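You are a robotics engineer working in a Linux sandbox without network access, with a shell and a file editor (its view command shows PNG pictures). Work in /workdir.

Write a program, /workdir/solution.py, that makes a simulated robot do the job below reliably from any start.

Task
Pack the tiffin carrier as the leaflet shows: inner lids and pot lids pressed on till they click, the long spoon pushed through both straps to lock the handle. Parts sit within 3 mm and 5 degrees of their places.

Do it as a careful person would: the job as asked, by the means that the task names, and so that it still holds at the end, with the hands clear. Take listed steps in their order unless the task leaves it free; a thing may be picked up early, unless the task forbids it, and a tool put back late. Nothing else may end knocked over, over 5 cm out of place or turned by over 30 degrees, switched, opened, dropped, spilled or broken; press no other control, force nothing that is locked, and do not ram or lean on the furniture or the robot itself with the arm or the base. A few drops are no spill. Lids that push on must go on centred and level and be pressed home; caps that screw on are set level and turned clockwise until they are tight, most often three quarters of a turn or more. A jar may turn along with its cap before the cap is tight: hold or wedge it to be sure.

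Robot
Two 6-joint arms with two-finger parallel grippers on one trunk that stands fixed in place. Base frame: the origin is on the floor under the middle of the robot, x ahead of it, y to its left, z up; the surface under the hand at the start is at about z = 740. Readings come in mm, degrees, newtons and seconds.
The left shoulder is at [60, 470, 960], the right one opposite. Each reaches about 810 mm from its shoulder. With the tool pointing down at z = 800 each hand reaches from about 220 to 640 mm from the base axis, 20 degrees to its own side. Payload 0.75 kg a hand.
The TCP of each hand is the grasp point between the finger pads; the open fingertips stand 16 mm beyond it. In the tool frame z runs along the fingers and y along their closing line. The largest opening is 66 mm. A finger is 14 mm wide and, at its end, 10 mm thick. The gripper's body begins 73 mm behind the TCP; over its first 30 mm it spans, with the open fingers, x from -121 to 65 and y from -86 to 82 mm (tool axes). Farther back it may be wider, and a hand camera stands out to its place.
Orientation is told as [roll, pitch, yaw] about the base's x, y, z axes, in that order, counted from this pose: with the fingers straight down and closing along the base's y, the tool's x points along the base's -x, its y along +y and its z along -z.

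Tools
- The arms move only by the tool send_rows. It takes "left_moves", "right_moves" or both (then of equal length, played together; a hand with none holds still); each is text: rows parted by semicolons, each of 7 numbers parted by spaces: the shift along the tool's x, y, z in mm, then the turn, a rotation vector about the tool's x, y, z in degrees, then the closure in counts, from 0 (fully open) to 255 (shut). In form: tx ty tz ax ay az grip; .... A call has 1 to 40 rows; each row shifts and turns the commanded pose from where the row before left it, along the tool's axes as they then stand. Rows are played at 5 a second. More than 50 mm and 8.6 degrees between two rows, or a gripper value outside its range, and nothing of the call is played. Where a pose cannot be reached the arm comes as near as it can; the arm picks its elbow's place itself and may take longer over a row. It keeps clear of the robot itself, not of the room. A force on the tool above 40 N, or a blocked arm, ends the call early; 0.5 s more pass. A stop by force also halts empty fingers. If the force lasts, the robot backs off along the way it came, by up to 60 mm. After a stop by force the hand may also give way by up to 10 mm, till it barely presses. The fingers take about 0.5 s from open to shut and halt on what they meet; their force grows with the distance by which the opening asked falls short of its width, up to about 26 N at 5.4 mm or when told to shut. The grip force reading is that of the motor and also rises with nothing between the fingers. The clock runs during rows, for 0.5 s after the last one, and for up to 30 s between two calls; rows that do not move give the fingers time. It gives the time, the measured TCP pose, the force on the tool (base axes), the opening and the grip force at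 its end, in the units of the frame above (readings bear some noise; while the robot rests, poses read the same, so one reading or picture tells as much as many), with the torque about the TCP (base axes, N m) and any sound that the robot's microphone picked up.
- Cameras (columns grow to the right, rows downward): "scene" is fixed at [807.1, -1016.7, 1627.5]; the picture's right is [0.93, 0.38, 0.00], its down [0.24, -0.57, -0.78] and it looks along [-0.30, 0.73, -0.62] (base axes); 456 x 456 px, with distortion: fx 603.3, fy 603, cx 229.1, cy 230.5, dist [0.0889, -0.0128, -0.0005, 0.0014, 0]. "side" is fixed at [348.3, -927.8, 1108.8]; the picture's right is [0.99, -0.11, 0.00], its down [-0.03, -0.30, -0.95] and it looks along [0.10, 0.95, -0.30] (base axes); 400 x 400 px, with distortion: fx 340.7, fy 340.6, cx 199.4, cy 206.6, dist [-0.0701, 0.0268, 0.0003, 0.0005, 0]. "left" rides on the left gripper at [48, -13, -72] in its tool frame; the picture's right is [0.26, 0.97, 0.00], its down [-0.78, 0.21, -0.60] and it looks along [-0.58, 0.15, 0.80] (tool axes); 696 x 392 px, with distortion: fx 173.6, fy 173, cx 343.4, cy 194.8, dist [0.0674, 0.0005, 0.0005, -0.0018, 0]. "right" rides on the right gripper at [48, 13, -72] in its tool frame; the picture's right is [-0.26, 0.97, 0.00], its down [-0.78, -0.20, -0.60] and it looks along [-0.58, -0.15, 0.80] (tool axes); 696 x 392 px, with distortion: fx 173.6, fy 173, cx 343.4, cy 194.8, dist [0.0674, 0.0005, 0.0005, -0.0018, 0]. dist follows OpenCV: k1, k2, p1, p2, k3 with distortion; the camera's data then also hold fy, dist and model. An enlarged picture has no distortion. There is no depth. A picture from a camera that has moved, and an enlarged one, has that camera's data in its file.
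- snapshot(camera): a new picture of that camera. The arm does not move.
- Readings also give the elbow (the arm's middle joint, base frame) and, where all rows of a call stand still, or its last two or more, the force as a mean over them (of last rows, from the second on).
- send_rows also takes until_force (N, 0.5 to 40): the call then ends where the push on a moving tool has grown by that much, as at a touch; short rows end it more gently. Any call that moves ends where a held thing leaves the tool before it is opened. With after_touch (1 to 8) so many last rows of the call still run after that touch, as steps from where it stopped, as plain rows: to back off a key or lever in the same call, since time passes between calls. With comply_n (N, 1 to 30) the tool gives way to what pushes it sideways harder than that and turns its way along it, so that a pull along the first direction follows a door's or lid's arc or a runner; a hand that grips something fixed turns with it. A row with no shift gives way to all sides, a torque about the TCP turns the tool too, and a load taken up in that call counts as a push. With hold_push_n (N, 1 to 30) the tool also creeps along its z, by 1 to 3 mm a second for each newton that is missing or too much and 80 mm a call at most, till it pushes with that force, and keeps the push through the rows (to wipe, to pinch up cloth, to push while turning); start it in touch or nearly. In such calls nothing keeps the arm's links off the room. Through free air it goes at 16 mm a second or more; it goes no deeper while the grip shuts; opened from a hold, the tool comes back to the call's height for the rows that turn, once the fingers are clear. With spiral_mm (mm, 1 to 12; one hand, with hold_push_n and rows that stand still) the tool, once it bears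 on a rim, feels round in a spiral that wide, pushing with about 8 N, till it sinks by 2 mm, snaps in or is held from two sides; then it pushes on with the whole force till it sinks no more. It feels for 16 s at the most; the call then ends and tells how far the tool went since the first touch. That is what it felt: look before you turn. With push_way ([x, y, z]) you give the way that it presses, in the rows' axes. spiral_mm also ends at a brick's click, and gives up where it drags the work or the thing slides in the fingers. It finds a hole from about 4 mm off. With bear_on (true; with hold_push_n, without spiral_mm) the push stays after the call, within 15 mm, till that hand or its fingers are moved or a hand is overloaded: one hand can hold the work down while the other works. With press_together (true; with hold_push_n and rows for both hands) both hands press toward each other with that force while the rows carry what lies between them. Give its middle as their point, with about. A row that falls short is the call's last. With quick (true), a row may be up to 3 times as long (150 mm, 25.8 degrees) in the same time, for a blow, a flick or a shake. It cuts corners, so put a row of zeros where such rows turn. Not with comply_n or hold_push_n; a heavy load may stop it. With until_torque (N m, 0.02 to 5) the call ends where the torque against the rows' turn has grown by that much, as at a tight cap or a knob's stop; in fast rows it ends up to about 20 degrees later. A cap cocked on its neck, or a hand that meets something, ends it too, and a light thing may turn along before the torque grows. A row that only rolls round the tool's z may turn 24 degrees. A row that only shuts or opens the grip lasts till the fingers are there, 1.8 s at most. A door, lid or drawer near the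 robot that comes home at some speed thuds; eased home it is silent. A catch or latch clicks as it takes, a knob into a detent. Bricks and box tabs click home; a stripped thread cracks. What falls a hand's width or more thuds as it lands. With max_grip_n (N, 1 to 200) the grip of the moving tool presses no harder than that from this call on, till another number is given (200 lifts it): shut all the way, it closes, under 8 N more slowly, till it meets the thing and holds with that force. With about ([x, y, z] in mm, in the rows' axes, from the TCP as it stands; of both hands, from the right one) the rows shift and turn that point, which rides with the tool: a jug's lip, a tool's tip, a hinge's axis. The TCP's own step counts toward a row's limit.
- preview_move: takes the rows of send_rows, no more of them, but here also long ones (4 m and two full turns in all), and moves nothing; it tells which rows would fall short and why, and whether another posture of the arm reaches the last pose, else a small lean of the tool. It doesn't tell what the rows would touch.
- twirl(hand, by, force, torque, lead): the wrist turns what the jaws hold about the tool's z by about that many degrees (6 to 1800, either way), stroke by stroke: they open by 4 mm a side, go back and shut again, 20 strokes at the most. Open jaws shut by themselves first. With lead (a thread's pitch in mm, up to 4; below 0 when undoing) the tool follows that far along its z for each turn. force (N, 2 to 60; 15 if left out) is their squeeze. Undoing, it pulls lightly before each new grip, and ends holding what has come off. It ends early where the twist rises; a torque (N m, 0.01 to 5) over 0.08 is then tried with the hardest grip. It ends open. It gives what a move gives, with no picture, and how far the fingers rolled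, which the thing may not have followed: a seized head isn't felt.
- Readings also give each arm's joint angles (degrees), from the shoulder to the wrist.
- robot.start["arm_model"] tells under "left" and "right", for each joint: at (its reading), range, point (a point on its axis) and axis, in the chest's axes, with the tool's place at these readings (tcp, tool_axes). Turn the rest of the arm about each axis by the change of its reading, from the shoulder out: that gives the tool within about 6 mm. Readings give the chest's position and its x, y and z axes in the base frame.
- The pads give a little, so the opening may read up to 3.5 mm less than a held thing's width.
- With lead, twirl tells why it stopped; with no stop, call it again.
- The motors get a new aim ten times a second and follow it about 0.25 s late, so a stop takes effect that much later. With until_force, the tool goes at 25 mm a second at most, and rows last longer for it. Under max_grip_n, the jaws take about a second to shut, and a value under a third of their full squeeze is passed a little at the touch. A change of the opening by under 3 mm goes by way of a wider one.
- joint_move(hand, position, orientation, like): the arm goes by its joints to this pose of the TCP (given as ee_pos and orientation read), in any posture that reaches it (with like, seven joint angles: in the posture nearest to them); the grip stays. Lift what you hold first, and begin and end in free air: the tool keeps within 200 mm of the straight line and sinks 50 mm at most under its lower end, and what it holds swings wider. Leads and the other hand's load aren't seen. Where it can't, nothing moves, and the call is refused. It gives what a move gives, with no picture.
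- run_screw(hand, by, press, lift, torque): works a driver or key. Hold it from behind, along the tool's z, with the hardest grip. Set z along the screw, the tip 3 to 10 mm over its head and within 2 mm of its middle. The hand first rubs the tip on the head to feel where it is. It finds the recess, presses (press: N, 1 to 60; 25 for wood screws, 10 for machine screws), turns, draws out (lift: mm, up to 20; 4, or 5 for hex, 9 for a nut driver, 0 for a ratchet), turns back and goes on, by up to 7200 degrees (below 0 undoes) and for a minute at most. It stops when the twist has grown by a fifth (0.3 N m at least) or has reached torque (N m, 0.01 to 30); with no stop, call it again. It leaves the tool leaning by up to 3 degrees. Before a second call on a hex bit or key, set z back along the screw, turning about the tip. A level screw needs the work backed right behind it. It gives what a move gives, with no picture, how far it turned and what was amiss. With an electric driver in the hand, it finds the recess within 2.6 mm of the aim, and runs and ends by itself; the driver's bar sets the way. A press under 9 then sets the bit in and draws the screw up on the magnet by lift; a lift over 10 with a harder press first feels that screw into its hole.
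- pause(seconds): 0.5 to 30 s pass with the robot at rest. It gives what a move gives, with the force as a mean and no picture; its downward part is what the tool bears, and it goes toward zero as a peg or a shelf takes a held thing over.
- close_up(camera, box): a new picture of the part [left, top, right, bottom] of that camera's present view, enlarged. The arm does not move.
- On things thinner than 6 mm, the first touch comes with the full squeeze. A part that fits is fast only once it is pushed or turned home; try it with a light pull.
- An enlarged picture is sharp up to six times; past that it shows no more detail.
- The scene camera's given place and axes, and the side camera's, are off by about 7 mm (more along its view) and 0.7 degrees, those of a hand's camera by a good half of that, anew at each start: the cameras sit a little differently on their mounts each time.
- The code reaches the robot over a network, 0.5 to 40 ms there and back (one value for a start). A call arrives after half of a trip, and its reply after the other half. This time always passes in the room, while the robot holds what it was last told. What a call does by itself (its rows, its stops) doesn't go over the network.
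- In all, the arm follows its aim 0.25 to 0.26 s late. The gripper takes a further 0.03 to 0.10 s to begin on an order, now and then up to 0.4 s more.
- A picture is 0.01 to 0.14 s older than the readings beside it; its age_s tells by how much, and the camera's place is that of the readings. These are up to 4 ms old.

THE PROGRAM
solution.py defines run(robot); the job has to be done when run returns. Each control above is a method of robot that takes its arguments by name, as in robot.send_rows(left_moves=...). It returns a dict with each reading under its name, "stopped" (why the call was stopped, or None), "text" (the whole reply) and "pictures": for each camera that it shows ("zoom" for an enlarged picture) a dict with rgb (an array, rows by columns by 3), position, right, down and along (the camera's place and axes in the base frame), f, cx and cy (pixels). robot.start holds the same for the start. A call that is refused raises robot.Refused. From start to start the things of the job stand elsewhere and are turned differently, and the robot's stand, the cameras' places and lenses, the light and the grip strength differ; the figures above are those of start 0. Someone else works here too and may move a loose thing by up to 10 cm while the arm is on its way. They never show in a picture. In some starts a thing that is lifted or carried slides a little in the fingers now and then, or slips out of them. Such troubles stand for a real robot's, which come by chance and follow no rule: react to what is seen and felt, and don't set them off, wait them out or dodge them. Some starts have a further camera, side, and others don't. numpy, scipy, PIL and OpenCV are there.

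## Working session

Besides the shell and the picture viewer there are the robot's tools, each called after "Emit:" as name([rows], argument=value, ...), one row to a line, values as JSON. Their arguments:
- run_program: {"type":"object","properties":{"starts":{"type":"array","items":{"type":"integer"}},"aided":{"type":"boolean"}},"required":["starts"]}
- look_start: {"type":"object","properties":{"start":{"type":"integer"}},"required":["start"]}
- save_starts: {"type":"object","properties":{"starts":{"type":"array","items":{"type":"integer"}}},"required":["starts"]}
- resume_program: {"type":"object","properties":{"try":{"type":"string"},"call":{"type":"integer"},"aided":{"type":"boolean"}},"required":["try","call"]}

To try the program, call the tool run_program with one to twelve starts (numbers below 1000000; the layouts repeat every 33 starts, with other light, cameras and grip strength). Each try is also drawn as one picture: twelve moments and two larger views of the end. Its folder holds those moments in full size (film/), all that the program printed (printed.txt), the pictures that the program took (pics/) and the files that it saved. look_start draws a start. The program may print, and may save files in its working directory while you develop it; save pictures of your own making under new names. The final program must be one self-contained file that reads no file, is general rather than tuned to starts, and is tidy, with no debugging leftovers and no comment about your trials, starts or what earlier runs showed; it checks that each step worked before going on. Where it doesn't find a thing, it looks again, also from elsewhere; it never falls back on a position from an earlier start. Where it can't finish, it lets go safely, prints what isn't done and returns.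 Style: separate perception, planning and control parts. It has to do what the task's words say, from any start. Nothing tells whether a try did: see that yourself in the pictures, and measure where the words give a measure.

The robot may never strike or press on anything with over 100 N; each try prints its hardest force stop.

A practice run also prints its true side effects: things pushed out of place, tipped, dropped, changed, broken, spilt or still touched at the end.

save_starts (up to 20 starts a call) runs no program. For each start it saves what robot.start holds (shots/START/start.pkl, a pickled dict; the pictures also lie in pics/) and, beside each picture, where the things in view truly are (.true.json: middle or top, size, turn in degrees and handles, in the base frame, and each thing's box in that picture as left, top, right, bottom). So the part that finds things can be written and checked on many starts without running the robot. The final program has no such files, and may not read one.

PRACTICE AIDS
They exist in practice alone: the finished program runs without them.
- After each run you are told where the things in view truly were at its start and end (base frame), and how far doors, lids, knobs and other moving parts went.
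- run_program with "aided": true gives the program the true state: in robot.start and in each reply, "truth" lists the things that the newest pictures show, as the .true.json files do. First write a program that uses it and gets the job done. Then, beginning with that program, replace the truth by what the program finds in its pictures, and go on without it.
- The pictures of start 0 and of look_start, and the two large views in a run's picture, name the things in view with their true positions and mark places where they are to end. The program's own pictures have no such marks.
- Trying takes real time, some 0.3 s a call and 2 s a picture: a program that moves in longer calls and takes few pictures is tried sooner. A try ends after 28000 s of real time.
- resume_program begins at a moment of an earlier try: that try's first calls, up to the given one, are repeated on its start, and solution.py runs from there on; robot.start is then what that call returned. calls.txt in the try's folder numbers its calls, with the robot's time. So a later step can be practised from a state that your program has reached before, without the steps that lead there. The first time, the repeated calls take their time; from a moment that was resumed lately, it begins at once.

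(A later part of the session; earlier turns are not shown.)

```bash
cd /workdir; cat src/a_geometry.py src/b_things.py
```

```text
"""Pack the tiffin carrier in the order that its leaflet shows.

The file has five parts: geometry, the models of the things, perception (poses from the hand
cameras), planning (grasps and clear paths), and control (the arms and the job itself).
Lengths are in mm and angles in radians unless a name says degrees; poses are 4 x 4 matrices.
"""
import itertools
from contextlib import suppress
from dataclasses import dataclass, field, replace
from functools import lru_cache

import cv2
import numpy as np
from numpy import degrees as deg, radians as rad
from numpy.linalg import inv, norm
from scipy import fft
from scipy.spatial import ConvexHull, cKDTree
from scipy.spatial.transform import Rotation


# ======================================================================================
# Geometry and arm kinematics
# ======================================================================================

def pose(rotation=np.eye(3), place=(0, 0, 0)):
    T = np.eye(4)
    T[:3, :3], T[:3, 3] = rotation, place
    return T


def shift(x=0.0, y=0.0, z=0.0):
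    return pose(place=(x, y, z))


def turn(axis, angle):
    """Turn(s) about the axis 'x', 'y' or 'z'; the angle may be an array."""
    i, j = {"x": (1, 2), "y": (2, 0), "z": (0, 1)}[axis]
    T = np.tile(np.eye(4), np.shape(angle) + (1, 1))
    T[..., i, i] = T[..., j, j] = np.cos(angle)
    T[..., j, i] = np.sin(angle)
    T[..., i, j] = -np.sin(angle)
    return T


def twist(step):
    """The pose of a shift step[:3] with a rotation vector step[3:]."""
    return pose(cv2.Rodrigues(np.array(step[3:], float))[0], step[:3])


def untwist(T):
    return np.r_[T[:3, 3], Rotation.from_matrix(T[:3, :3]).as_rotvec()]


def apply(T, points):
    return np.asarray(points) @ T[:3, :3].T + T[:3, 3]


def unit(v):
    return v / (norm(v, axis=-1, keepdims=True) + 1e-12)


def wrap(angle):
    return (angle + np.pi) % (2 * np.pi) - np.pi


def yaw_of(T):
    return np.arctan2(T[1, 0], T[0, 0])


def lean_of(T):
    """The angle between a pose's z and the vertical."""
    return np.arccos(np.clip(T[2, 2], -1, 1))


def upright(T):
    return shift(*T[:3, 3]) @ turn("z", yaw_of(T))


def at(T, place):
    """The pose T with its origin put at another place."""
    return pose(T[:3, :3], place)


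def levelled(T, like):
    """The pose T turned the shortest way till its z runs along that of another pose."""
    axis = np.cross(T[:3, 2], like[:3, 2])
    return at(twist(np.r_[0, 0, 0, unit(axis) * np.arctan2(norm(axis), T[:3, 2] @ like[:3, 2])]) @ T, T[:3, 3])


def settled(T, seat):
    """The pose T come to rest in a seat's plane."""
    return at(levelled(T, seat), apply(seat, apply(inv(seat), T[:3, 3]) * [1, 1, 0]))


UP = np.array([0.0, 0.0, 1.0])
DOWN = np.diag([-1.0, 1.0, -1.0, 1.0])
SHOULDER = {"left": np.array([60.0, 470.0, 960.0]), "right": np.array([60.0, -470.0, 960.0])}
UPPER_ARM, UPPER_ARM_BEND, FOREARM, HAND = np.hypot(300, 60), np.arctan2(60, 300), 300.0, 200.0
FINGERTIP = 16.0


def tool(heading, tilt, lean=0.0):
    """A tool pointing down, tilted ahead about its closing line and leaned sideways."""
    return turn("z", heading) @ turn("x", lean) @ turn("y", -tilt) @ DOWN


def elbow_of(side, q):
    q = np.asarray(q)
    upper = turn("z", q[..., 0]) @ turn("y", q[..., 1] + UPPER_ARM_BEND)
    return SHOULDER[side] + UPPER_ARM * upper[..., :3, 2]


def forward(side, q):
    """Tool pose(s) of joint angles."""
    q = np.asarray(q)
    forearm = turn("z", q[..., 0]) @ turn("y", q[..., 1] + q[..., 2])
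    T = forearm @ turn("z", q[..., 3]) @ turn("y", q[..., 4]) @ turn("z", q[..., 5])
    T[..., :3, 3] = elbow_of(side, q) + FOREARM * forearm[..., :3, 2] + HAND * T[..., :3, 2]
    return T


def wrist_of(T):
    return T[..., :3, 3] - HAND * T[..., :3, 2]


def inverse(side, T):
    """Joint angles (elbow up) of tool pose(s); the arm stretches towards what is too far."""
    w = wrist_of(T) - SHOULDER[side]
    d = norm(w, axis=-1)
    raised = np.arccos(np.clip((UPPER_ARM**2 + d**2 - FOREARM**2) / (2 * UPPER_ARM * d), -1, 1))
    bent = np.arccos(np.clip((d**2 - UPPER_ARM**2 - FOREARM**2) / (2 * UPPER_ARM * FOREARM), -1, 1))
    q0 = np.arctan2(w[..., 1], w[..., 0])
    q1 = np.arctan2(np.hypot(w[..., 0], w[..., 1]), w[..., 2]) - raised - UPPER_ARM_BEND
    q2 = bent + UPPER_ARM_BEND
    M = np.swapaxes(turn("z", q0) @ turn("y", q1 + q2), -1, -2) @ T
    return np.stack([q0, q1, q2, np.arctan2(M[..., 1, 2], M[..., 0, 2]),
                     np.arccos(np.clip(M[..., 2, 2], -1, 1)),
                     np.arctan2(M[..., 2, 1], -M[..., 2, 0])], -1)


def within_reach(side, T):
    """Tool pose(s), drawn towards the shoulder where the elbow would come near to straight."""
    w = wrist_of(T) - SHOULDER[side]
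    drawn = np.array(T)
    drawn[..., :3, 3] -= unit(w) * np.maximum(norm(w, axis=-1, keepdims=True) - (UPPER_ARM + FOREARM - 6), 0)
    return drawn


def jacobian(side, q, point):
    """How a point that rides with the tool moves with each joint."""
    local = inv(forward(side, q)) @ np.r_[point, 1]
    return ((forward(side, q + 1e-5 * np.eye(6)) @ local)[:, :3] - point).T / 1e-5


def blend(A, B, fractions):
    """Poses on the straight way from A to B."""
    f = np.asarray(fractions, float)[:, None]
    w = Rotation.from_matrix(B[:3, :3] @ A[:3, :3].T).as_rotvec()
    T = np.tile(np.eye(4), (len(f), 1, 1))
    T[:, :3, :3] = Rotation.from_rotvec(f * w).as_matrix() @ A[:3, :3]
    T[:, :3, 3] = A[:3, 3] + f * (B[:3, 3] - A[:3, 3])
    return T


def separation(A, B):
    """Distance and angle between two poses."""
    cosine = (np.trace(A[:3, :3].T @ B[:3, :3]) - 1) / 2
    return norm(A[:3, 3] - B[:3, 3]), np.arccos(np.clip(cosine, -1, 1))


def densify(poses, step, angle):
    """The poses with others between them, no more than step and angle apart."""
    out = [poses[0][None]]
    for A, B in zip(poses[:-1], poses[1:]):
        d, a = separation(A, B)
        n = int(max(1, np.ceil(d / step), np.ceil(a / angle)))
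        out.append(blend(A, B, np.arange(1, n + 1) / n))
    return np.concatenate(out)


def ring(radius, z, count):
    a = (np.arange(count) + 0.5) * 2 * np.pi / count
    return np.stack([radius * np.cos(a), radius * np.sin(a), np.full(count, float(z))], 1)


def box(xs, ys, zs):
    return np.array(list(itertools.product(xs, ys, zs)), float)


class Hull:
    """A convex body; a hollow one can be looked into from above."""

    def __init__(self, corners, hollow=False):
        hull = ConvexHull(np.asarray(corners, float))
        self.corners = hull.points[hull.vertices]
        self.planes = np.unique(hull.equations.round(4), axis=0).astype(np.float32)
        self.hollow = hollow

    def distance(self, points):
        """A lower bound of the points' distances; below zero inside."""
        return (points @ self.planes[:, :3].T + self.planes[:, 3]).max(-1)

    def hides(self, eye, points, swell=0.0, short=0.0):
        """Which points have the body, swollen by so many mm, between the eye and a place `short` of them."""
        rays = points - eye
        at_eye = self.planes[:, :3] @ eye + self.planes[:, 3] - swell
        rate = (rays - short * unit(rays)) @ self.planes[:, :3].T + 1e-9
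        entries = np.where(rate < 0, -at_eye / rate, 0)
        leave = np.where(rate > 0, -at_eye / rate, 1).min(1)
        crossed = np.maximum(entries.max(1), 0) < np.minimum(leave, 1)
        if self.hollow:
            crossed &= (self.planes[entries.argmax(1), 2] < 0.99) | (self.distance(points) > -2.2)
        return crossed


# ======================================================================================
# The things: sizes, bodies and grasps
# ======================================================================================
# A round thing has its origin under its middle. The frame's, the handle's and the spoon's x
# runs along the line through the two straps, towards the spoon's bowl.

BOARD_TOP, TABLE_TOP = 750.0, 740.0
BOARD_HALF = np.array([430.0, 175.0])
STRAP_AT, STRAP_HALF, STRAP_TOP, STRAP_HOLE = 61.5, 9.0, 250.0, 236.0
FRAME_FLOOR, TIER_PITCH, TIER_HEIGHT, TIER_FLOOR, TIER_LEDGE = 4.0, 49.0, 54.0, 4.0, 31.0
POT_AT, POT_HEIGHT, POT_PLUG = 26.7, 25.0, 3.0
LID_HEIGHT = 28.0
HANDLE_GRIP = 46.5
SPOON_TIP, SPOON_BOWL, SPOON_DEPTH, SPOON_HOME = -100.0, 78.0, 6.0, 22.0
SPOON_ON_REST = shift(17, 0, 19)


def lathe(profile, spacing=7.0):
    """Points on the surface that a profile of (radius, z) sweeps about z."""
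    points = []
    for a, b in zip(np.array(profile[:-1], float), np.array(profile[1:], float)):
        for f in np.linspace(0, 1, int(norm(b - a) / (1.6 * spacing)) + 2):
            r, z = a + f * (b - a)
            points.append(ring(r, z, int(2 * np.pi * r / spacing) + 4))
    return np.unique(np.concatenate(points).round(2), axis=0)


def span(a, b, spacing=6.0):
    return np.linspace(a, b, int(abs(b - a) / spacing) + 2)


def rings(*levels, count=20):
    """Points on circles of (radius, z)."""
    return np.concatenate([ring(r, z, count) for r, z in levels])


def rod(*levels):
    """Points on circles of (radius, x) about the x axis."""
    return rings(*levels, count=16)[:, [2, 0, 1]]


# An edge is a row of 10: a point, the normals of the two faces that meet there, and how it looks
# (a bead is a rolled rim, which shows as a bright line).
ANY, BEAD, DARK, GREEN, BLUE = range(5)


def outline(corners, look=ANY, spacing=3.5):
    """The edges of a convex body; those that make its silhouette are chosen when it is seen."""
    hull, rows = ConvexHull(corners), []
    normals = hull.equations[:, :3]
    for face, k in itertools.product(range(len(normals)), range(3)):
        other = hull.neighbors[face, k]
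        if other > face and normals[face] @ normals[other] < 0.9999:
            a, b = hull.points[np.delete(hull.simplices[face], k)]
            count = max(1, round(norm(b - a) / spacing))
            rows += [np.r_[a + (i + 0.5) / count * (b - a), normals[face], normals[other], look] for i in range(count)]
    return np.array(rows)


def wire(a, b, radius):
    """The edges along a round wire between two points."""
    way = unit(np.subtract(b, a))
    circle = ring(radius, 0, 12) @ np.linalg.svd(way[None])[2][[1, 2, 0]]
    edges = outline(np.r_[a + circle, b + circle], spacing=4)
    return edges[np.abs(edges[:, 3:9].reshape(-1, 2, 3) @ way).max(1) < 0.1]


def crease(points, outwards, look=ANY):
    """A level edge that shows from every side, given its points and the way across it at each."""
    return np.c_[points, 0.01 * unit(outwards) + UP, 0.01 * unit(outwards) - UP, np.full(len(points), look)]


def rim(radius, z, count, look=ANY):
    return crease(ring(radius, z, count), ring(1, 0, count), look)


@dataclass(eq=False)
class Grasp:
    """The tool's pose in the thing's axes, and the openings before, in and after the hold."""
    pose: np.ndarray
    open_to: float
    width: float
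    free_at: float
    cost: float = 0.0


def fingertips_at(place, tilt, heading=0.0, lean=0.0):
    """The tool pose whose fingertips' lowest corner is level with the place."""
    return shift(*place) @ shift(z=6 * abs(np.sin(tilt))) @ tool(heading, tilt, lean) @ shift(z=-FINGERTIP)


TILTS = rad([-30, -15, 0, 8, 15, 22, 30, 40, 50, 58])


def tilt_cost(tilt):
    """Far tilted, the hand's camera sees a round thing edge on."""
    return 2.5 * tilt**2 - 3.0 * min(tilt, 0) + 60 * max(tilt - rad(32), 0)**2


def rim_grasps(radius, top, depth, open_to, free_at):
    """Pinches of a wall, reaching so deep below its top."""
    return [Grasp(fingertips_at((radius, way * 0.4 * depth * np.tan(tilt), top - depth), tilt, way * np.pi / 2),
                  open_to, 3.0, free_at, 2 * tilt_cost(tilt)) for tilt in TILTS[:-2] for way in (1, -1)]


def middle_grasps(z, width, open_to, free_at, reach=5.0):
    """Grasps across a round thing's axis, which crosses the pads `reach` behind their tips."""
    return [Grasp(shift(x=reach * np.sin(tilt)) @ fingertips_at((0, 0, z), tilt), open_to, width, free_at,
                  tilt_cost(tilt)) for tilt in TILTS]


def bar_grasps(place, width, open_to, free_at, leans, cost=0.0):
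    return [Grasp(shift(*place) @ tool(np.pi, tilt, lean) @ shift(z=-6), open_to, width, free_at,
                  cost + tilt_cost(tilt) + 6 * lean**2)
            for tilt in TILTS[2:-2] for lean in rad(leans)]


@dataclass(eq=False)
class Shape:
    """`turns` is the number of turns about z under which it looks the same; if all (0), so many `samples` are tried."""
    cloud: np.ndarray
    hulls: list
    edges: np.ndarray
    height: float
    radius: float
    grasps: list = field(default_factory=list)
    turns: int = 0
    samples: int = 36

    def symmetries(self):
        count = self.turns or self.samples
        return turn("z", np.arange(count) * 2 * np.pi / count)

    def leeway(self, sideways, height, lean, yaw):
        """How far off its pose may be, in mm and degrees; what lies on its round shaft may roll."""
        return np.array([sideways, sideways, height, max(lean, 8 * (self.turns == 1)), lean, yaw * (self.turns > 0)])


def tier_shape():
    edges = np.r_[rim(57.3, 53, 96, BEAD), outline(rings((54, 0), (58, 5), (58.4, 53), (57.6, 54.1), count=72), spacing=5)]
    return Shape(lathe([(54, 0), (58, 5), (58, 54)]), [Hull(rings((54, 0), (58.5, 5), (58.5, 54)), hollow=True)],
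                 edges, TIER_HEIGHT, 58.5, rim_grasps(57.0, TIER_HEIGHT, 14, 22, 14))


def pot_shape():
    edges = np.r_[rim(23.35, 24.1, 64, BEAD), outline(rings((21.7, 2), (24.3, 24), (23.6, 25.1), count=48))]
    return Shape(lathe([(22.2, 0), (24.5, 25)], 5), [Hull(rings((22.2, 0), (24.5, 25)), hollow=True)],
                 edges, POT_HEIGHT, 24.5, rim_grasps(23.0, POT_HEIGHT, 11, 16, 9), samples=72)


def lid_shape(radius, low, high, dome_top, knob, top, look):
    """A lid whose rim spans the heights from low to high, with a knob on its dome."""
    cloud = lathe([(radius, 0), (radius, high), (knob, dome_top), (knob, top), (0, top)])
    hulls = [Hull(rings((radius, low), (radius, high), (knob, dome_top))), Hull(rings((knob, dome_top), (knob, top)))]
    edges = outline(rings((radius, low), (radius, high), count=64), look, 6)
    return Shape(cloud, hulls, edges, top, radius, middle_grasps(dome_top + 2.5, 2 * knob, 2 * knob + 20, 2 * knob + 10))


def carrier_lid_shape():
    lid = lid_shape(58, 4, 7, 13.5, 14, LID_HEIGHT, ANY)
    knob = outline(rings((14, 13.5), (14, 26), (12.4, 27.6), count=32), DARK, 2.5)
    return replace(lid, edges=np.r_[lid.edges, rim(58, 7, 64), knob[knob[:, 2] > 14]], samples=90)


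def frame_shape():
    sides = [x + np.array([-1.5, 1.5]) for x in (-STRAP_AT, STRAP_AT)]
    straps = [np.r_[box(xs, [-9, 9], [0, STRAP_TOP - 5.5]), box(xs, [-5, 5], [STRAP_TOP])] for xs in sides]
    cloud = np.concatenate([box(xs, [-9, 0, 9], span(7, STRAP_TOP)) for xs in sides] + [lathe([(61, 3), (58, 7)])])
    bore = rod((4.65, 0))
    holes = [np.c_[bore + [x, 0, STRAP_HOLE], np.tile([face, 0, 0], (len(bore), 1)), -unit(bore), np.full(len(bore), ANY)]
             for xs in sides for x, face in zip(xs, (-1, 1))]
    foot = outline(rings((60.4, 1.8), (60.6, 4), count=64), spacing=6)
    edges = np.concatenate([outline(strap, spacing=6) for strap in straps] + holes + [foot])
    return Shape(cloud, [Hull(strap) for strap in straps], edges, STRAP_TOP, 63, turns=2)


def handle_shape():
    plate = box([-71, 71], [-16, 16], [0, 3])
    grip = rod((6.4, -31), (7.9, -29.5), (7.9, 29.5), (6.4, 31)) + [0, 0, HANDLE_GRIP]
    cloud = np.concatenate([box(span(-71, 71), [-16, 0, 16], [3]), box([-46, 46], [-13, 13], span(3, 36)),
                            box(span(-38, 38), [-7, 7], [40, 53])])
    slots = [crease(box([x + side * 2.7], span(-9, 9, 2), [3]), np.array([[side, 0, 0]] * 11))
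             for x in (-STRAP_AT, STRAP_AT) for side in (-1, 1)]
    bends = box([-1, 1], [-1, 1], [1])[:, None] * [(45.5, 11.8, 7), (44, 10.2, 34.2), (31, 3.5, 44.2)]
    legs = [wire(a, b, 1.9) for leg in bends for a, b in zip(leg[:-1], leg[1:])]
    edges = np.concatenate([outline(plate), outline(grip, DARK, 2.5), *slots, *legs])
    return Shape(cloud, [Hull(plate), Hull(grip)], edges, 54, 73,
                 bar_grasps((12, 0, HANDLE_GRIP), 16, 40, 28, [-30, -15, 0, 15, 30]), turns=2)


def spoon_shape():
    shaft = rod((1, SPOON_TIP), (3, SPOON_TIP + 7), (3, 56))
    bowl = np.r_[ring(1, 0, 32) * [22, 15, 0] + [SPOON_BOWL, 0, 0], [[SPOON_BOWL, 0, -SPOON_DEPTH]]]
    cloud = np.concatenate([box(span(SPOON_TIP, 56), [-3, 3], [3]), bowl])
    deep, shallow = (bar_grasps((SPOON_BOWL, 0, z), 30, 50, 42, [0], cost=z) for z in (0, 5.5))
    return Shape(cloud, [Hull(shaft), Hull(bowl)], np.r_[outline(shaft), outline(bowl)], 0, 100, deep + shallow, turns=1)


def rest_shape():
    base = box([-66, 66], [-17, 17], [0, 4])
    cloud = np.concatenate([box(span(-66, 66), [-17, 0, 17], [4]), box([-64, -56, 56, 64], span(-15, 15), [20])])
    return Shape(cloud, [Hull(base)], outline(base), 20, 68, turns=2)


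def board_shape():
    slab = box(*(np.outer(BOARD_HALF, [-1, 1])), [TABLE_TOP - BOARD_TOP, 0])
    return Shape(slab, [], outline(slab, BLUE, 12), 0, 0, turns=2)


SHAPES = {
    "frame": frame_shape(), "tier": tier_shape(), "pot": pot_shape(), "handle": handle_shape(),
    "inner lid": lid_shape(53.5, 0, 2, 2, 8, 17, ANY), "pot lid": lid_shape(24.5, POT_PLUG, 6, 6, 7, 20, GREEN),
    "carrier lid": carrier_lid_shape(), "spoon": spoon_shape(), "rest": rest_shape(), "board": board_shape(),
}


@dataclass(eq=False)
class Thing:
    name: str
    kind: str
    pose: np.ndarray
    packed: bool = False
    closed: bool = False

    @property
    def shape(self):
        return SHAPES[self.kind]

    @property
    def place(self):
        return self.pose[:3, 3]

    def cloud(self):
        return apply(self.pose, self.shape.cloud)


def called(things, name):
    return next((thing for thing in things if thing.name == name), None)


@dataclass
class Step:
    """One step of the leaflet: a thing, its seat in the frame's axes, and the tier or frame that it goes `into`.

    A lid that clicks names the thing that it `closes`.
    """
    name: str
    kind: str
    seat: np.ndarray
    into: str
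    closes: str = None


def leaflet():
    rice, dal, rasam, empty, lid = FRAME_FLOOR + TIER_PITCH * np.arange(5)
    pots = empty + TIER_FLOOR
    pot_lids = pots + POT_HEIGHT - POT_PLUG
    return [
        Step("rice tier", "tier", shift(z=rice), "frame"),
        Step("dal tier", "tier", shift(z=dal), "rice tier"),
        Step("dal tier's inner lid", "inner lid", shift(z=dal + TIER_LEDGE), "dal tier", "dal tier"),
        Step("rasam tier", "tier", shift(z=rasam), "dal tier"),
        Step("rasam tier's inner lid", "inner lid", shift(z=rasam + TIER_LEDGE), "rasam tier", "rasam tier"),
        Step("empty tier", "tier", shift(z=empty), "rasam tier"),
        Step("cashew pot", "pot", shift(POT_AT, 0, pots), "empty tier"),
        Step("spice pot", "pot", shift(-POT_AT, 0, pots), "empty tier"),
        Step("cashew pot's lid", "pot lid", shift(POT_AT, 0, pot_lids), "empty tier", "cashew pot"),
        Step("spice pot's lid", "pot lid", shift(-POT_AT, 0, pot_lids), "empty tier", "spice pot"),
        Step("carrier lid", "carrier lid", shift(z=lid), "empty tier"),
        Step("handle", "handle", shift(z=lid + LID_HEIGHT), "frame"),
        Step("spoon", "spoon", shift(SPOON_HOME, 0, STRAP_HOLE), "frame"),
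    ]


@lru_cache(maxsize=None)
def finger_hulls(opening):
    """The two fingers, in the tool's axes."""
    levels = [(FINGERTIP, 6, 0, 3), (0, 11, 0, 10), (-30, 22, 3, 21), (-50, 30, 5, 27), (-73, 26, 5, 28)]
    corners = np.concatenate([box([-w, w], [opening / 2 + a, opening / 2 + b], [z]) for z, w, a, b in levels])
    return [Hull(corners), Hull(corners * [1, -1, 1])]


@lru_cache(maxsize=None)
def jaws_hull(opening):
    """The two fingers with the gap between them."""
    return Hull(np.concatenate([finger.corners for finger in finger_hulls(opening)]))


def finger_edges(opening):
    """The two straight edges of each fingertip that stand against the background in the hand's camera."""
    back, rows = span(2, 18, 2), []
    for x, y, dx, dy, out in ((5.05, 0.5, 0.157, 0.595, (1, 0.3, 0)), (-5.0, -0.2, -0.46, 0.138, (0, -1, 0))):
        across = unit(np.cross([dx, dy, -1], out))
        outward = unit(np.cross(across, [dx, dy, -1]))
        points = np.c_[x + dx * back, opening / 2 + y + dy * back, FINGERTIP - back]
        rows.append(np.c_[points, np.tile(np.r_[0.01 * outward + across, 0.01 * outward - across, DARK], (len(back), 1))])
    one = np.concatenate(rows)
    return np.r_[one, one * [1, -1, 1, 1, -1, 1, 1, -1, 1, 1]]


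@lru_cache(maxsize=None)
def body_hulls(side):
    """The gripper's rail, motor and two cameras, in the tool's axes."""
    camera_y = 13 if side == "right" else -13
    return [Hull(box([-36, 30], [-79, 79], [-100, -73])), Hull(box([-40, 24], [-30, 30], [-200, -100])),
            Hull(box([-120, -38], [-27, 27], [-146, -97])),
            Hull(box([20, 66], [camera_y - 15, camera_y + 15], [-98, -70]))]
```

```bash
cd /workdir; cat src/e_planning.py
```

```text
# ======================================================================================
# Planning
# ======================================================================================

JOINT_LOW = rad([-120, -95, 36, -120, 18, -163])
JOINT_HIGH = rad([120, 67, 165, 120, 118, 163])
AMPLE, ROUTE_ROOM = 14.0, 24.0
CRUISE, LOAD_CRUISE = BOARD_TOP + 58, BOARD_TOP + 6
UNREACHABLE, ROOMY_PICK, GOOD_PLAN, FINE_PLAN = -99.0, 8.0, 15.0, 23.0
BETWEEN_ARMS = np.array([350.0, 0.0, BOARD_TOP])


def joint_margin(side, poses):
    """How far inside their limits the joints stay, in degrees."""
    q = inverse(side, poses)
    return deg(np.minimum(q - JOINT_LOW, JOINT_HIGH - q)).min(-1)


def nearest_to_hulls(poses, cloud, hulls, limit):
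    """For each pose of the hulls, the distance to the cloud, up to a limit."""
    nearest = np.full(len(poses), limit)
    corners = np.concatenate([hull.corners for hull in hulls])
    low, high = corners.min(0) - limit, corners.max(0) + limit
    middles = poses[:, :3, :3] @ ((low + high) / 2) + poses[:, :3, 3]
    reach = norm(high - low) / 2
    cloud = cloud[((cloud > middles.min(0) - reach) & (cloud < middles.max(0) + reach)).all(1)]
    local = (cloud.astype(np.float32) - poses[:, None, :3, 3].astype(np.float32)) @ poses[:, :3, :3].astype(np.float32)
    which, index = np.nonzero(((local > low) & (local < high)).all(2))
    if len(which):
        np.minimum.at(nearest, which, np.min([hull.distance(local[which, index]) for hull in hulls], axis=0))
    return nearest


def least(poses, hulls, way=(0, 0, 1)):
    """For each pose of the hulls, their least coordinate along a way."""
    corners = np.concatenate([hull.corners for hull in hulls])
    return (np.array(way) @ poses[:, :3, :3] @ corners.T).min(1) + poses[:, :3, 3] @ way


def surroundings(board):
    """Points that fence off the leaflet behind the board, the basin beside it and the robot's stand."""
    length, depth = BOARD_HALF
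    behind = box(span(-length - 40, length + 40, 14), [depth + 28], span(-10, 270, 14))
    behind[:, 1] += 0.4 * (behind[:, 2] + 10)
    beside = box(span(-length - 160, -length - 25, 14), span(-depth, depth + 100, 14), [75])
    return np.r_[apply(board, np.r_[behind, beside]), box([110, 150], span(-600, 600, 20), [833])]


class Room:
    """Answers how much room a hand, and what it holds, has among the things."""

    def __init__(self, things, board, touched=None):
        self.cloud = np.concatenate([thing.cloud() for thing in things if thing is not touched] + [surroundings(board)])
        self.all = self.cloud if touched is None else np.concatenate([self.cloud, touched.cloud()])
        self.board, self.plan_view = board, cKDTree(self.cloud[:, :2])
        self.tall = self.cloud[self.cloud[:, 2] > BOARD_TOP + 80][::3]
        self.wall = max(board[1, 3] + BOARD_HALF[0] + 215, SHOULDER["left"][1] + 95)

    def for_hand(self, side, poses, opening, limit=AMPLE, slack=0.0):
        """Clearance at each pose; the fingers may touch the thing that is to be touched."""
        room = np.full(len(poses), UNREACHABLE)
        ok = joint_margin(side, poses) > -slack
        if ok.any():
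            T, fingers, body = poses[ok], [jaws_hull(round(opening))], body_hulls(side)
            on_board = (np.abs(apply(inv(self.board), T[:, :3, 3])[:, :2]) < BOARD_HALF - 12).all(1)
            room[ok] = np.min([nearest_to_hulls(T, self.cloud, fingers, limit), nearest_to_hulls(T, self.all, body, limit),
                               least(T, body) - BOARD_TOP, 8 * (least(T, fingers) - np.where(on_board, BOARD_TOP, TABLE_TOP)),
                               least(T, body, (0, -1, 0)) + self.wall, self.for_forearm(side, T)], axis=0)
        return room

    def for_forearm(self, side, poses):
        wrist, elbow = wrist_of(poses)[:, None], elbow_of(side, inverse(side, poses))[:, None]
        f = np.clip(((self.tall - wrist) * (elbow - wrist)).sum(2) / FOREARM**2, 0, 1)
        nearest = norm(self.tall - wrist - f[..., None] * (elbow - wrist), axis=2).min(1)
        return np.minimum(nearest, self.wall - np.maximum(wrist, elbow)[:, 0, 1]) - 45

    def for_thing(self, shape, poses, limit=AMPLE):
        return nearest_to_hulls(poses, self.cloud, shape.hulls, limit)

    def peril(self, shape, places):
        """How bad a thing's fall from some places would be: from high up, onto others or off the board."""
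        gaps = self.plan_view.query(places[:, :2])[0] - shape.radius
        inside = (BOARD_HALF - np.abs(apply(inv(self.board), places)[:, :2])).min(1) - shape.radius / 2
        return np.minimum((places[:, 2] - BOARD_TOP) / 40, 3)**2 + 4 * np.clip(1 - np.minimum(gaps, inside) / 15, 0, 1)


def merit(side, room, poses):
    """Rates ways (last axis) by their least clearance and by how easy they are on the arm."""
    q = inverse(side, poses)
    strain = np.maximum(0, 62 - deg(q[..., 2])).max(-1) / 8 + np.maximum(0, 35 - deg(q[..., 4])).max(-1) / 8
    tightest = room.min(-1)
    return np.where(tightest > -1, 6 * np.log(np.maximum(tightest, -1) + 1.3) - strain - 0.4 * q[..., -1, 5]**2, UNREACHABLE)


BACK_OFF, LIFT = 80.0, 38.0
FROM_ABOVE = np.outer([LIFT, 20, 0], UP)
# How far beside its seat and how high over it a thing begins its way in.
ENTRIES = {"tier": (130, 30), "carrier lid": (130, 28), "inner lid": (130, 38), "pot": (115, 64), "pot lid": (115, 44),
           "handle": (65, 42)}


def entry_ways(step, frame):
    """The ways of a thing to its seat, as shifts from the seat in the base frame.

    The spoon comes along the straps' line, the handle from any side, and all else across that line, and then down.
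    """
    along, across = upright(frame)[:3, :2].T
    if step.kind == "spoon":
        return [np.outer([175, 130, 80, 40, 0], along)]
    aside, rise = ENTRIES[step.kind]
    rise = max(rise, 50 - step.seat[2, 3]) * UP
    sides = [across, -across] + [along, -along] * (step.kind == "handle")
    return [np.r_[np.outer([1, 0.8, 0.63, 0.48, 0.35, 0.23, 0.11, 0], aside * side) + rise, np.outer([0.6, 0.3, 0], rise)]
            for side in sides]


def shifted(poses, way):
    """Each pose moved by each shift of a way, or of a way of its own."""
    out = np.repeat(poses[:, None], np.shape(way)[-2], axis=1)
    out[..., :3, 3] += way
    return out


@dataclass
class Options:
    """A hand's poses for each turn of a thing, with their ratings and the ways that lead to them."""
    poses: np.ndarray
    ratings: np.ndarray
    ways: np.ndarray


def pick_options(room, side, lying_at, shape, grasp):
    """Options to take a thing from the table: in along the fingers, and out upwards."""
    grasped = lying_at @ shape.symmetries() @ grasp.pose
    ways = -np.array([BACK_OFF, 45, 20, 0])[:, None] * grasped[:, None, :3, 2]
    poses = np.concatenate([shifted(grasped, FROM_ABOVE[:2]), shifted(grasped, ways)], axis=1)
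    clearance = room.for_hand(side, poses.reshape(-1, 4, 4), grasp.open_to).reshape(poses.shape[:2])
    return Options(grasped, merit(side, clearance, poses), ways)


def place_options(room, side, seat, thing, hold, opening, ways):
    """Options to bring a thing to a seat, by a way that starts near it; the hold is the tool's pose in the thing's axes."""
    seated, starts = seat @ thing.shape.symmetries() @ hold, shifted(seat[None], [way[0] for way in ways])[0]
    distances = norm(starts[:, :3, 3] - thing.place, axis=1)
    drawbacks = (AMPLE - room.for_thing(thing.shape, starts)) / 2 + (distances - distances.min()) / 60
    ratings = []
    for way, drawback in zip(ways, drawbacks):
        poses = shifted(seated, way)
        clearance = room.for_hand(side, poses.reshape(-1, 4, 4), opening).reshape(poses.shape[:2])
        ratings.append(merit(side, clearance, poses) - drawback)
    return Options(seated, np.max(ratings, axis=0), np.array(ways)[np.argmax(ratings, axis=0)])


@dataclass
class Plan:
    """Takes a thing to a seat with one hand; `pick` and `place` are the tool's poses."""
    rating: float = UNREACHABLE
    side: str = None
    grasp: Grasp = None
    pick: np.ndarray = None
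    pick_way: np.ndarray = None
    place: np.ndarray = None
    place_way: np.ndarray = None


@dataclass
class Transfer:
    """Takes a thing to a spot on the board, or without one to its seat."""
    thing: Thing
    plan: Plan
    spot: np.ndarray = None


def best_plan(picks, places):
    """The best match of pick options, keyed by (side, grasp), with the options that `places` gives for these."""
    best = Plan()
    for (side, grasp), pick in picks.items():
        if pick.ratings.max() > UNREACHABLE / 2:
            place = places(side, grasp)
            swing = np.abs(inverse(side, pick.poses)[:, None, 5] - inverse(side, place.poses)[None, :, 5])
            weaker, stronger = (f(pick.ratings[:, None], place.ratings) for f in (np.minimum, np.maximum))
            total = np.where(weaker > UNREACHABLE / 2, 1.2 * weaker + 0.8 * stronger - grasp.cost - 0.5 * swing, UNREACHABLE)
            i, j = np.unravel_index(total.argmax(), total.shape)
            if total[i, j] > best.rating:
                best = Plan(total[i, j], side, grasp, pick.poses[i], pick.ways[i], place.poses[j], place.ways[j])
    return best


class Planner:
    """Plans the transfers of one thing among the others as they lie; a (side, grasp) that was `tried` is rated lower."""

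    def __init__(self, things, board, thing, tried=()):
        self.others, self.board, self.thing = [other for other in things if other is not thing], board, thing
        self.room, self.tried = Room(things, board, thing), tried
        self.holds = list(itertools.product(SHOULDER, thing.shape.grasps))

    def picks(self, lying_at):
        thing = replace(self.thing, pose=lying_at)
        room = Room(self.others + [thing], self.board, thing)
        return {(side, grasp): pick_options(room, side, lying_at, thing.shape, grasp) for side, grasp in self.holds}

    def picks_in_carrier(self, ways):
        return {(side, grasp): place_options(self.room, side, self.thing.pose, self.thing, grasp.pose,
                                             grasp.free_at + 3, ways) for side, grasp in self.holds}

    def places(self, seat, ways):
        @lru_cache(maxsize=None)
        def options(side, grasp):
            found = place_options(self.room, side, seat, self.thing, grasp.pose, grasp.free_at, ways)
            return replace(found, ratings=found.ratings - 2 * self.tried.count((side, grasp)))
        return options

    def free_spots(self, near, count, apart=55):
        """Poses on the board with room around them, spread out and close to a place."""
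        half = BOARD_HALF - self.thing.shape.radius - 10
        spots = apply(self.board, box(span(-half[0], half[0], 10), span(-half[1], half[1], 10), [0]))
        clutter = cKDTree(np.concatenate([other.cloud()[:, :2] for other in self.others]))
        gaps = clutter.query(spots[:, :2])[0] - self.thing.shape.radius
        for other in self.others:
            gaps[norm((spots - other.place)[:, :2], axis=1) < other.shape.cloud[:, 1].max()] = 0
        worth, chosen = np.where(gaps > 12, 3 * np.minimum(gaps, 25) - norm(spots - near, axis=1), -np.inf), []
        while len(chosen) < count and np.isfinite(worth.max()):
            chosen.append(spots[worth.argmax()])
            worth[norm(spots - chosen[-1], axis=1) < apart] = -np.inf
        lift = max(0, -self.thing.shape.cloud[:, 2].min())
        return [shift(*spot + lift * UP) @ turn("z", yaw_of(self.thing.pose)) for spot in chosen]

    def relay(self, later, onward):
        """The best stop on the board, rated by the worse of the two transfers.

        `later` is the planner for the second transfer, and `onward` gives its place options.
        """
        picks, best = self.picks(self.thing.pose), Transfer(self.thing, Plan())
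        for spot in self.free_spots(BETWEEN_ARMS, 12, 28) + self.free_spots(called(self.others, "frame").place, 8):
            first = best_plan(picks, self.places(spot, [FROM_ABOVE]))
            if first.rating > best.plan.rating:
                first.rating = min(first.rating, best_plan(later.picks(spot), onward).rating)
                best = max(best, Transfer(self.thing, first, spot), key=lambda transfer: transfer.plan.rating)
            if best.plan.rating > FINE_PLAN:
                break
        return best

    def safe_spots(self, side, grasp, hand, near):
        """Transfers of the held thing to the spoon's rest and to free spots near a place, the best first."""
        rests = [other.pose @ T @ SPOON_ON_REST for other in self.others for T in other.shape.symmetries()
                 if (self.thing.kind, other.kind) == ("spoon", "rest")]
        here = {(side, grasp): Options(hand[None], np.zeros(1), [None])}
        for spots in (rests, self.free_spots(near, 4), self.free_spots(self.thing.place, 16)):
            transfers = [Transfer(self.thing, best_plan(here, self.places(spot, [FROM_ABOVE])), spot) for spot in spots]
            yield from sorted((t for t in transfers if t.plan.side), key=lambda t: -t.plan.rating)[:3]


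def seat_of(step, things):
    """A step's seat. A lid goes where its vessel is; all else halves the stray of the tier that it goes into."""
    frame, seat = called(things, "frame").pose, step.seat.copy()
    packed = {thing.name: thing for thing in things if thing.packed}
    if step.closes in packed and not packed[step.closes].closed:
        seat[:2, 3] = apply(inv(frame), packed[step.closes].place)[:2]
    elif step.into in packed:
        seat[:2, 3] += 0.5 * apply(inv(frame), packed[step.into].place)[:2]
    return frame @ seat


def thing_for(step, things):
    """Of like things, the one nearest to the frame goes first."""
    fitting = [thing for thing in things if not thing.packed and thing.name in (step.name, step.kind)]
    return min(fitting, key=lambda thing: norm(thing.place - called(things, "frame").place), default=None)


def to_seat(planner, step, things):
    return planner.places(seat_of(step, things), entry_ways(step, called(things, "frame").pose))


def clearing(things, board, steps):
    """The transfer to a free spot of a thing that the growing stack would put out of reach, if there is one."""
    foreseen = [replace(thing) for thing in things]
    for step in steps:
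        thing = thing_for(step, foreseen)
        if thing is None:
            continue
        if step is not steps[0] and norm((thing.place - called(things, "frame").place)[:2]) < 260:
            later = Planner(foreseen, board, thing)
            if max(pick.ratings.max() for pick in later.picks(thing.pose).values()) < ROOMY_PICK:
                transfer = Planner(things, board, things[foreseen.index(thing)]).relay(later, to_seat(later, step, foreseen))
                if transfer.plan.rating > GOOD_PLAN:
                    return transfer
        thing.pose, thing.packed = seat_of(step, foreseen), True
    return None


def transfer_for(step, thing, things, board, tried):
    """The next transfer of a step's thing: to its seat, or to a spot from which it gets there more safely."""
    planner = Planner(things, board, thing, tried)
    onward = to_seat(planner, step, things)
    if thing.packed:
        return Transfer(thing, best_plan(planner.picks_in_carrier(entry_ways(step, called(things, "frame").pose)), onward))
    direct = Transfer(thing, best_plan(planner.picks(thing.pose), onward))
    if direct.plan.rating < GOOD_PLAN:
        relay = planner.relay(planner, onward)
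        if relay.plan.rating > direct.plan.rating + 4:
            return relay
    return direct


class Router:
    """Finds a clear way between two tool poses by growing two trees of moves towards each other.

    An empty hand moves by its joints. A `load` (a shape and its pose in the tool's axes) is kept
    level: the hand only shifts and turns about the vertical, and keeps it low over free board where it can.
    """

    def __init__(self, room, side, A, B, opening, load=None):
        self.room, self.side, self.opening, self.load = room, side, opening, load
        self.random, self.slack = np.random.default_rng(0), 2 - min(joint_margin(side, A), 0)
        if load is None:
            self.scale = np.array([500, 500, 400, 200, 200, 100.0])
            self.ends = inverse(side, np.array([A, B])) * self.scale
            self.low, self.high = JOINT_LOW * self.scale, JOINT_HIGH * self.scale
        else:
            x, y, z, w = Rotation.from_matrix(B[:3, :3] @ A[:3, :3].T).as_quat()
            change = inverse(side, B) - inverse(side, A)
            expected = change[0] - change[5] - 0.5 * change[3]
            swing = expected + wrap(2 * np.arctan2(z, w) - expected)
            self.attitudes = A, turn("z", -swing) @ B
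            self.ends = np.array([[*A[:3, 3], 0, 0], [*B[:3, 3], 120 * swing, 30]])
            self.low = self.ends.min(0) - [150, 150, 0, 120, 0]
            self.low[2] = A[2, 3] - least((A @ load[1])[None], load[0].hulls)[0] + LOAD_CRUISE + ROUTE_ROOM
            self.high = self.ends.max(0) + [100, 150, 150, 120, 0]
        self.end_rooms = self.clearance(self.poses(self.ends))

    def poses(self, states):
        if self.load is None:
            return forward(self.side, states / self.scale)
        T = turn("z", states[:, 3] / 120) @ blend(*self.attitudes, states[:, 4] / 30)
        T[:, :3, 3] = states[:, :3]
        return T

    def clearance(self, poses):
        room = self.room.for_hand(self.side, poses, self.opening, ROUTE_ROOM, self.slack)
        if self.load is None:
            return np.minimum(room, poses[:, 2, 3] - CRUISE)
        shape, carried = self.load[0], poses @ self.load[1]
        return np.min([room, self.room.for_thing(shape, carried, ROUTE_ROOM), least(carried, shape.hulls) - LOAD_CRUISE], axis=0)

    def stretch(self, a, b):
        """The states from a towards b, as far as they are clear, and whether they reach b."""
        states = np.linspace(a, b, int(norm(b - a) / 16) + 2)
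        away = norm(states[:, None] - self.ends, axis=2)
        needed = np.minimum(ROUTE_ROOM, (self.end_rooms + 0.12 * away).min(1)) - 2
        for i in range(1, len(states), 10):
            blocked = self.clearance(self.poses(states[i:i + 10])) < needed[i:i + 10]
            if blocked.any():
                return states[:i + blocked.argmax()], False
        return states, True

    def search(self):
        trees = [[[end]] for end in self.ends]
        for attempt in range(400):
            near = self.ends[0] + self.random.random() * (self.ends[1] - self.ends[0])
            aim = near + self.random.normal(size=len(near)) * min(60 + 4 * attempt, 250)
            aim = self.ends[1] if attempt == 0 else np.clip(aim, self.low, self.high)
            branches = {}
            for k in (attempt % 2, 1 - attempt % 2):
                branch = min(trees[k], key=lambda path: norm(path[-1] - aim))
                states, arrived = self.stretch(branch[-1], aim)
                aim = states[-1] if arrived else states[max(len(states) - 2, 0)]
                branches[k] = branch + [aim]
                trees[k].append(branches[k])
            if arrived:
                return branches[0] + branches[1][::-1][1:]
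        return None

    @staticmethod
    def sampled(path):
        return np.concatenate([path[:1], *(np.linspace(a, b, int(norm(b - a) / 10) + 2)[1:] for a, b in zip(path[:-1], path[1:]))])

    def cost(self, path):
        states = self.sampled(path)
        weights = np.ones(len(states))
        if self.load is not None:
            weights += self.room.peril(self.load[0], (self.poses(states) @ self.load[1])[:, :3, 3])
        return norm(np.diff(states, axis=0), axis=1) @ (weights[1:] + weights[:-1]) / 2 + 6 * len(path)

    def detour(self, a, b):
        """A random way from a to b: straight, or for a load often with a corner, which is often a low one."""
        if self.load is None or self.random.random() < 0.25:
            return [a, b]
        corner = a + self.random.uniform(0, 1) * (b - a) + self.random.normal(size=5) * self.random.uniform(0, 70) * [1, 1, 0.5, 0.3, 0]
        corner[2] = self.low[2] if self.random.random() < 0.5 else max(corner[2], self.low[2])
        return [a, corner, b]

    def improve(self, path):
        """Replaces random stretches of a path by cheaper ones."""
        cost = self.cost(path)
        for _ in range(40 if self.load is None else 500):
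            along = np.r_[0, np.cumsum(norm(np.diff(path, axis=0), axis=1) + 1e-6)]
            cut = np.sort(np.clip(self.random.uniform(-0.2, 1.2, 2), 0, 1)) * along[-1]
            way = self.detour(*(np.array([np.interp(s, along, c) for c in np.transpose(path)]) for s in cut))
            other = [p for p, s in zip(path, along) if s < cut[0]] + way + [p for p, s in zip(path, along) if s > cut[1]]
            other_cost = self.cost(other)
            if other_cost < cost - 1 and all(self.stretch(a, b)[1] for a, b in zip(way[:-1], way[1:])):
                path, cost = other, other_cost
        return path

    def route(self):
        """The tool's poses along the way, with its corners rounded, or None if there is none."""
        path = self.search() if self.end_rooms.min() > UNREACHABLE else None
        if path is None:
            return None
        states = self.sampled(self.improve(path))
        for _ in range(2):
            states[1:-1] = (states[:-2] + 2 * states[1:-1] + states[2:]) / 4
        return self.poses(states[1:])
```

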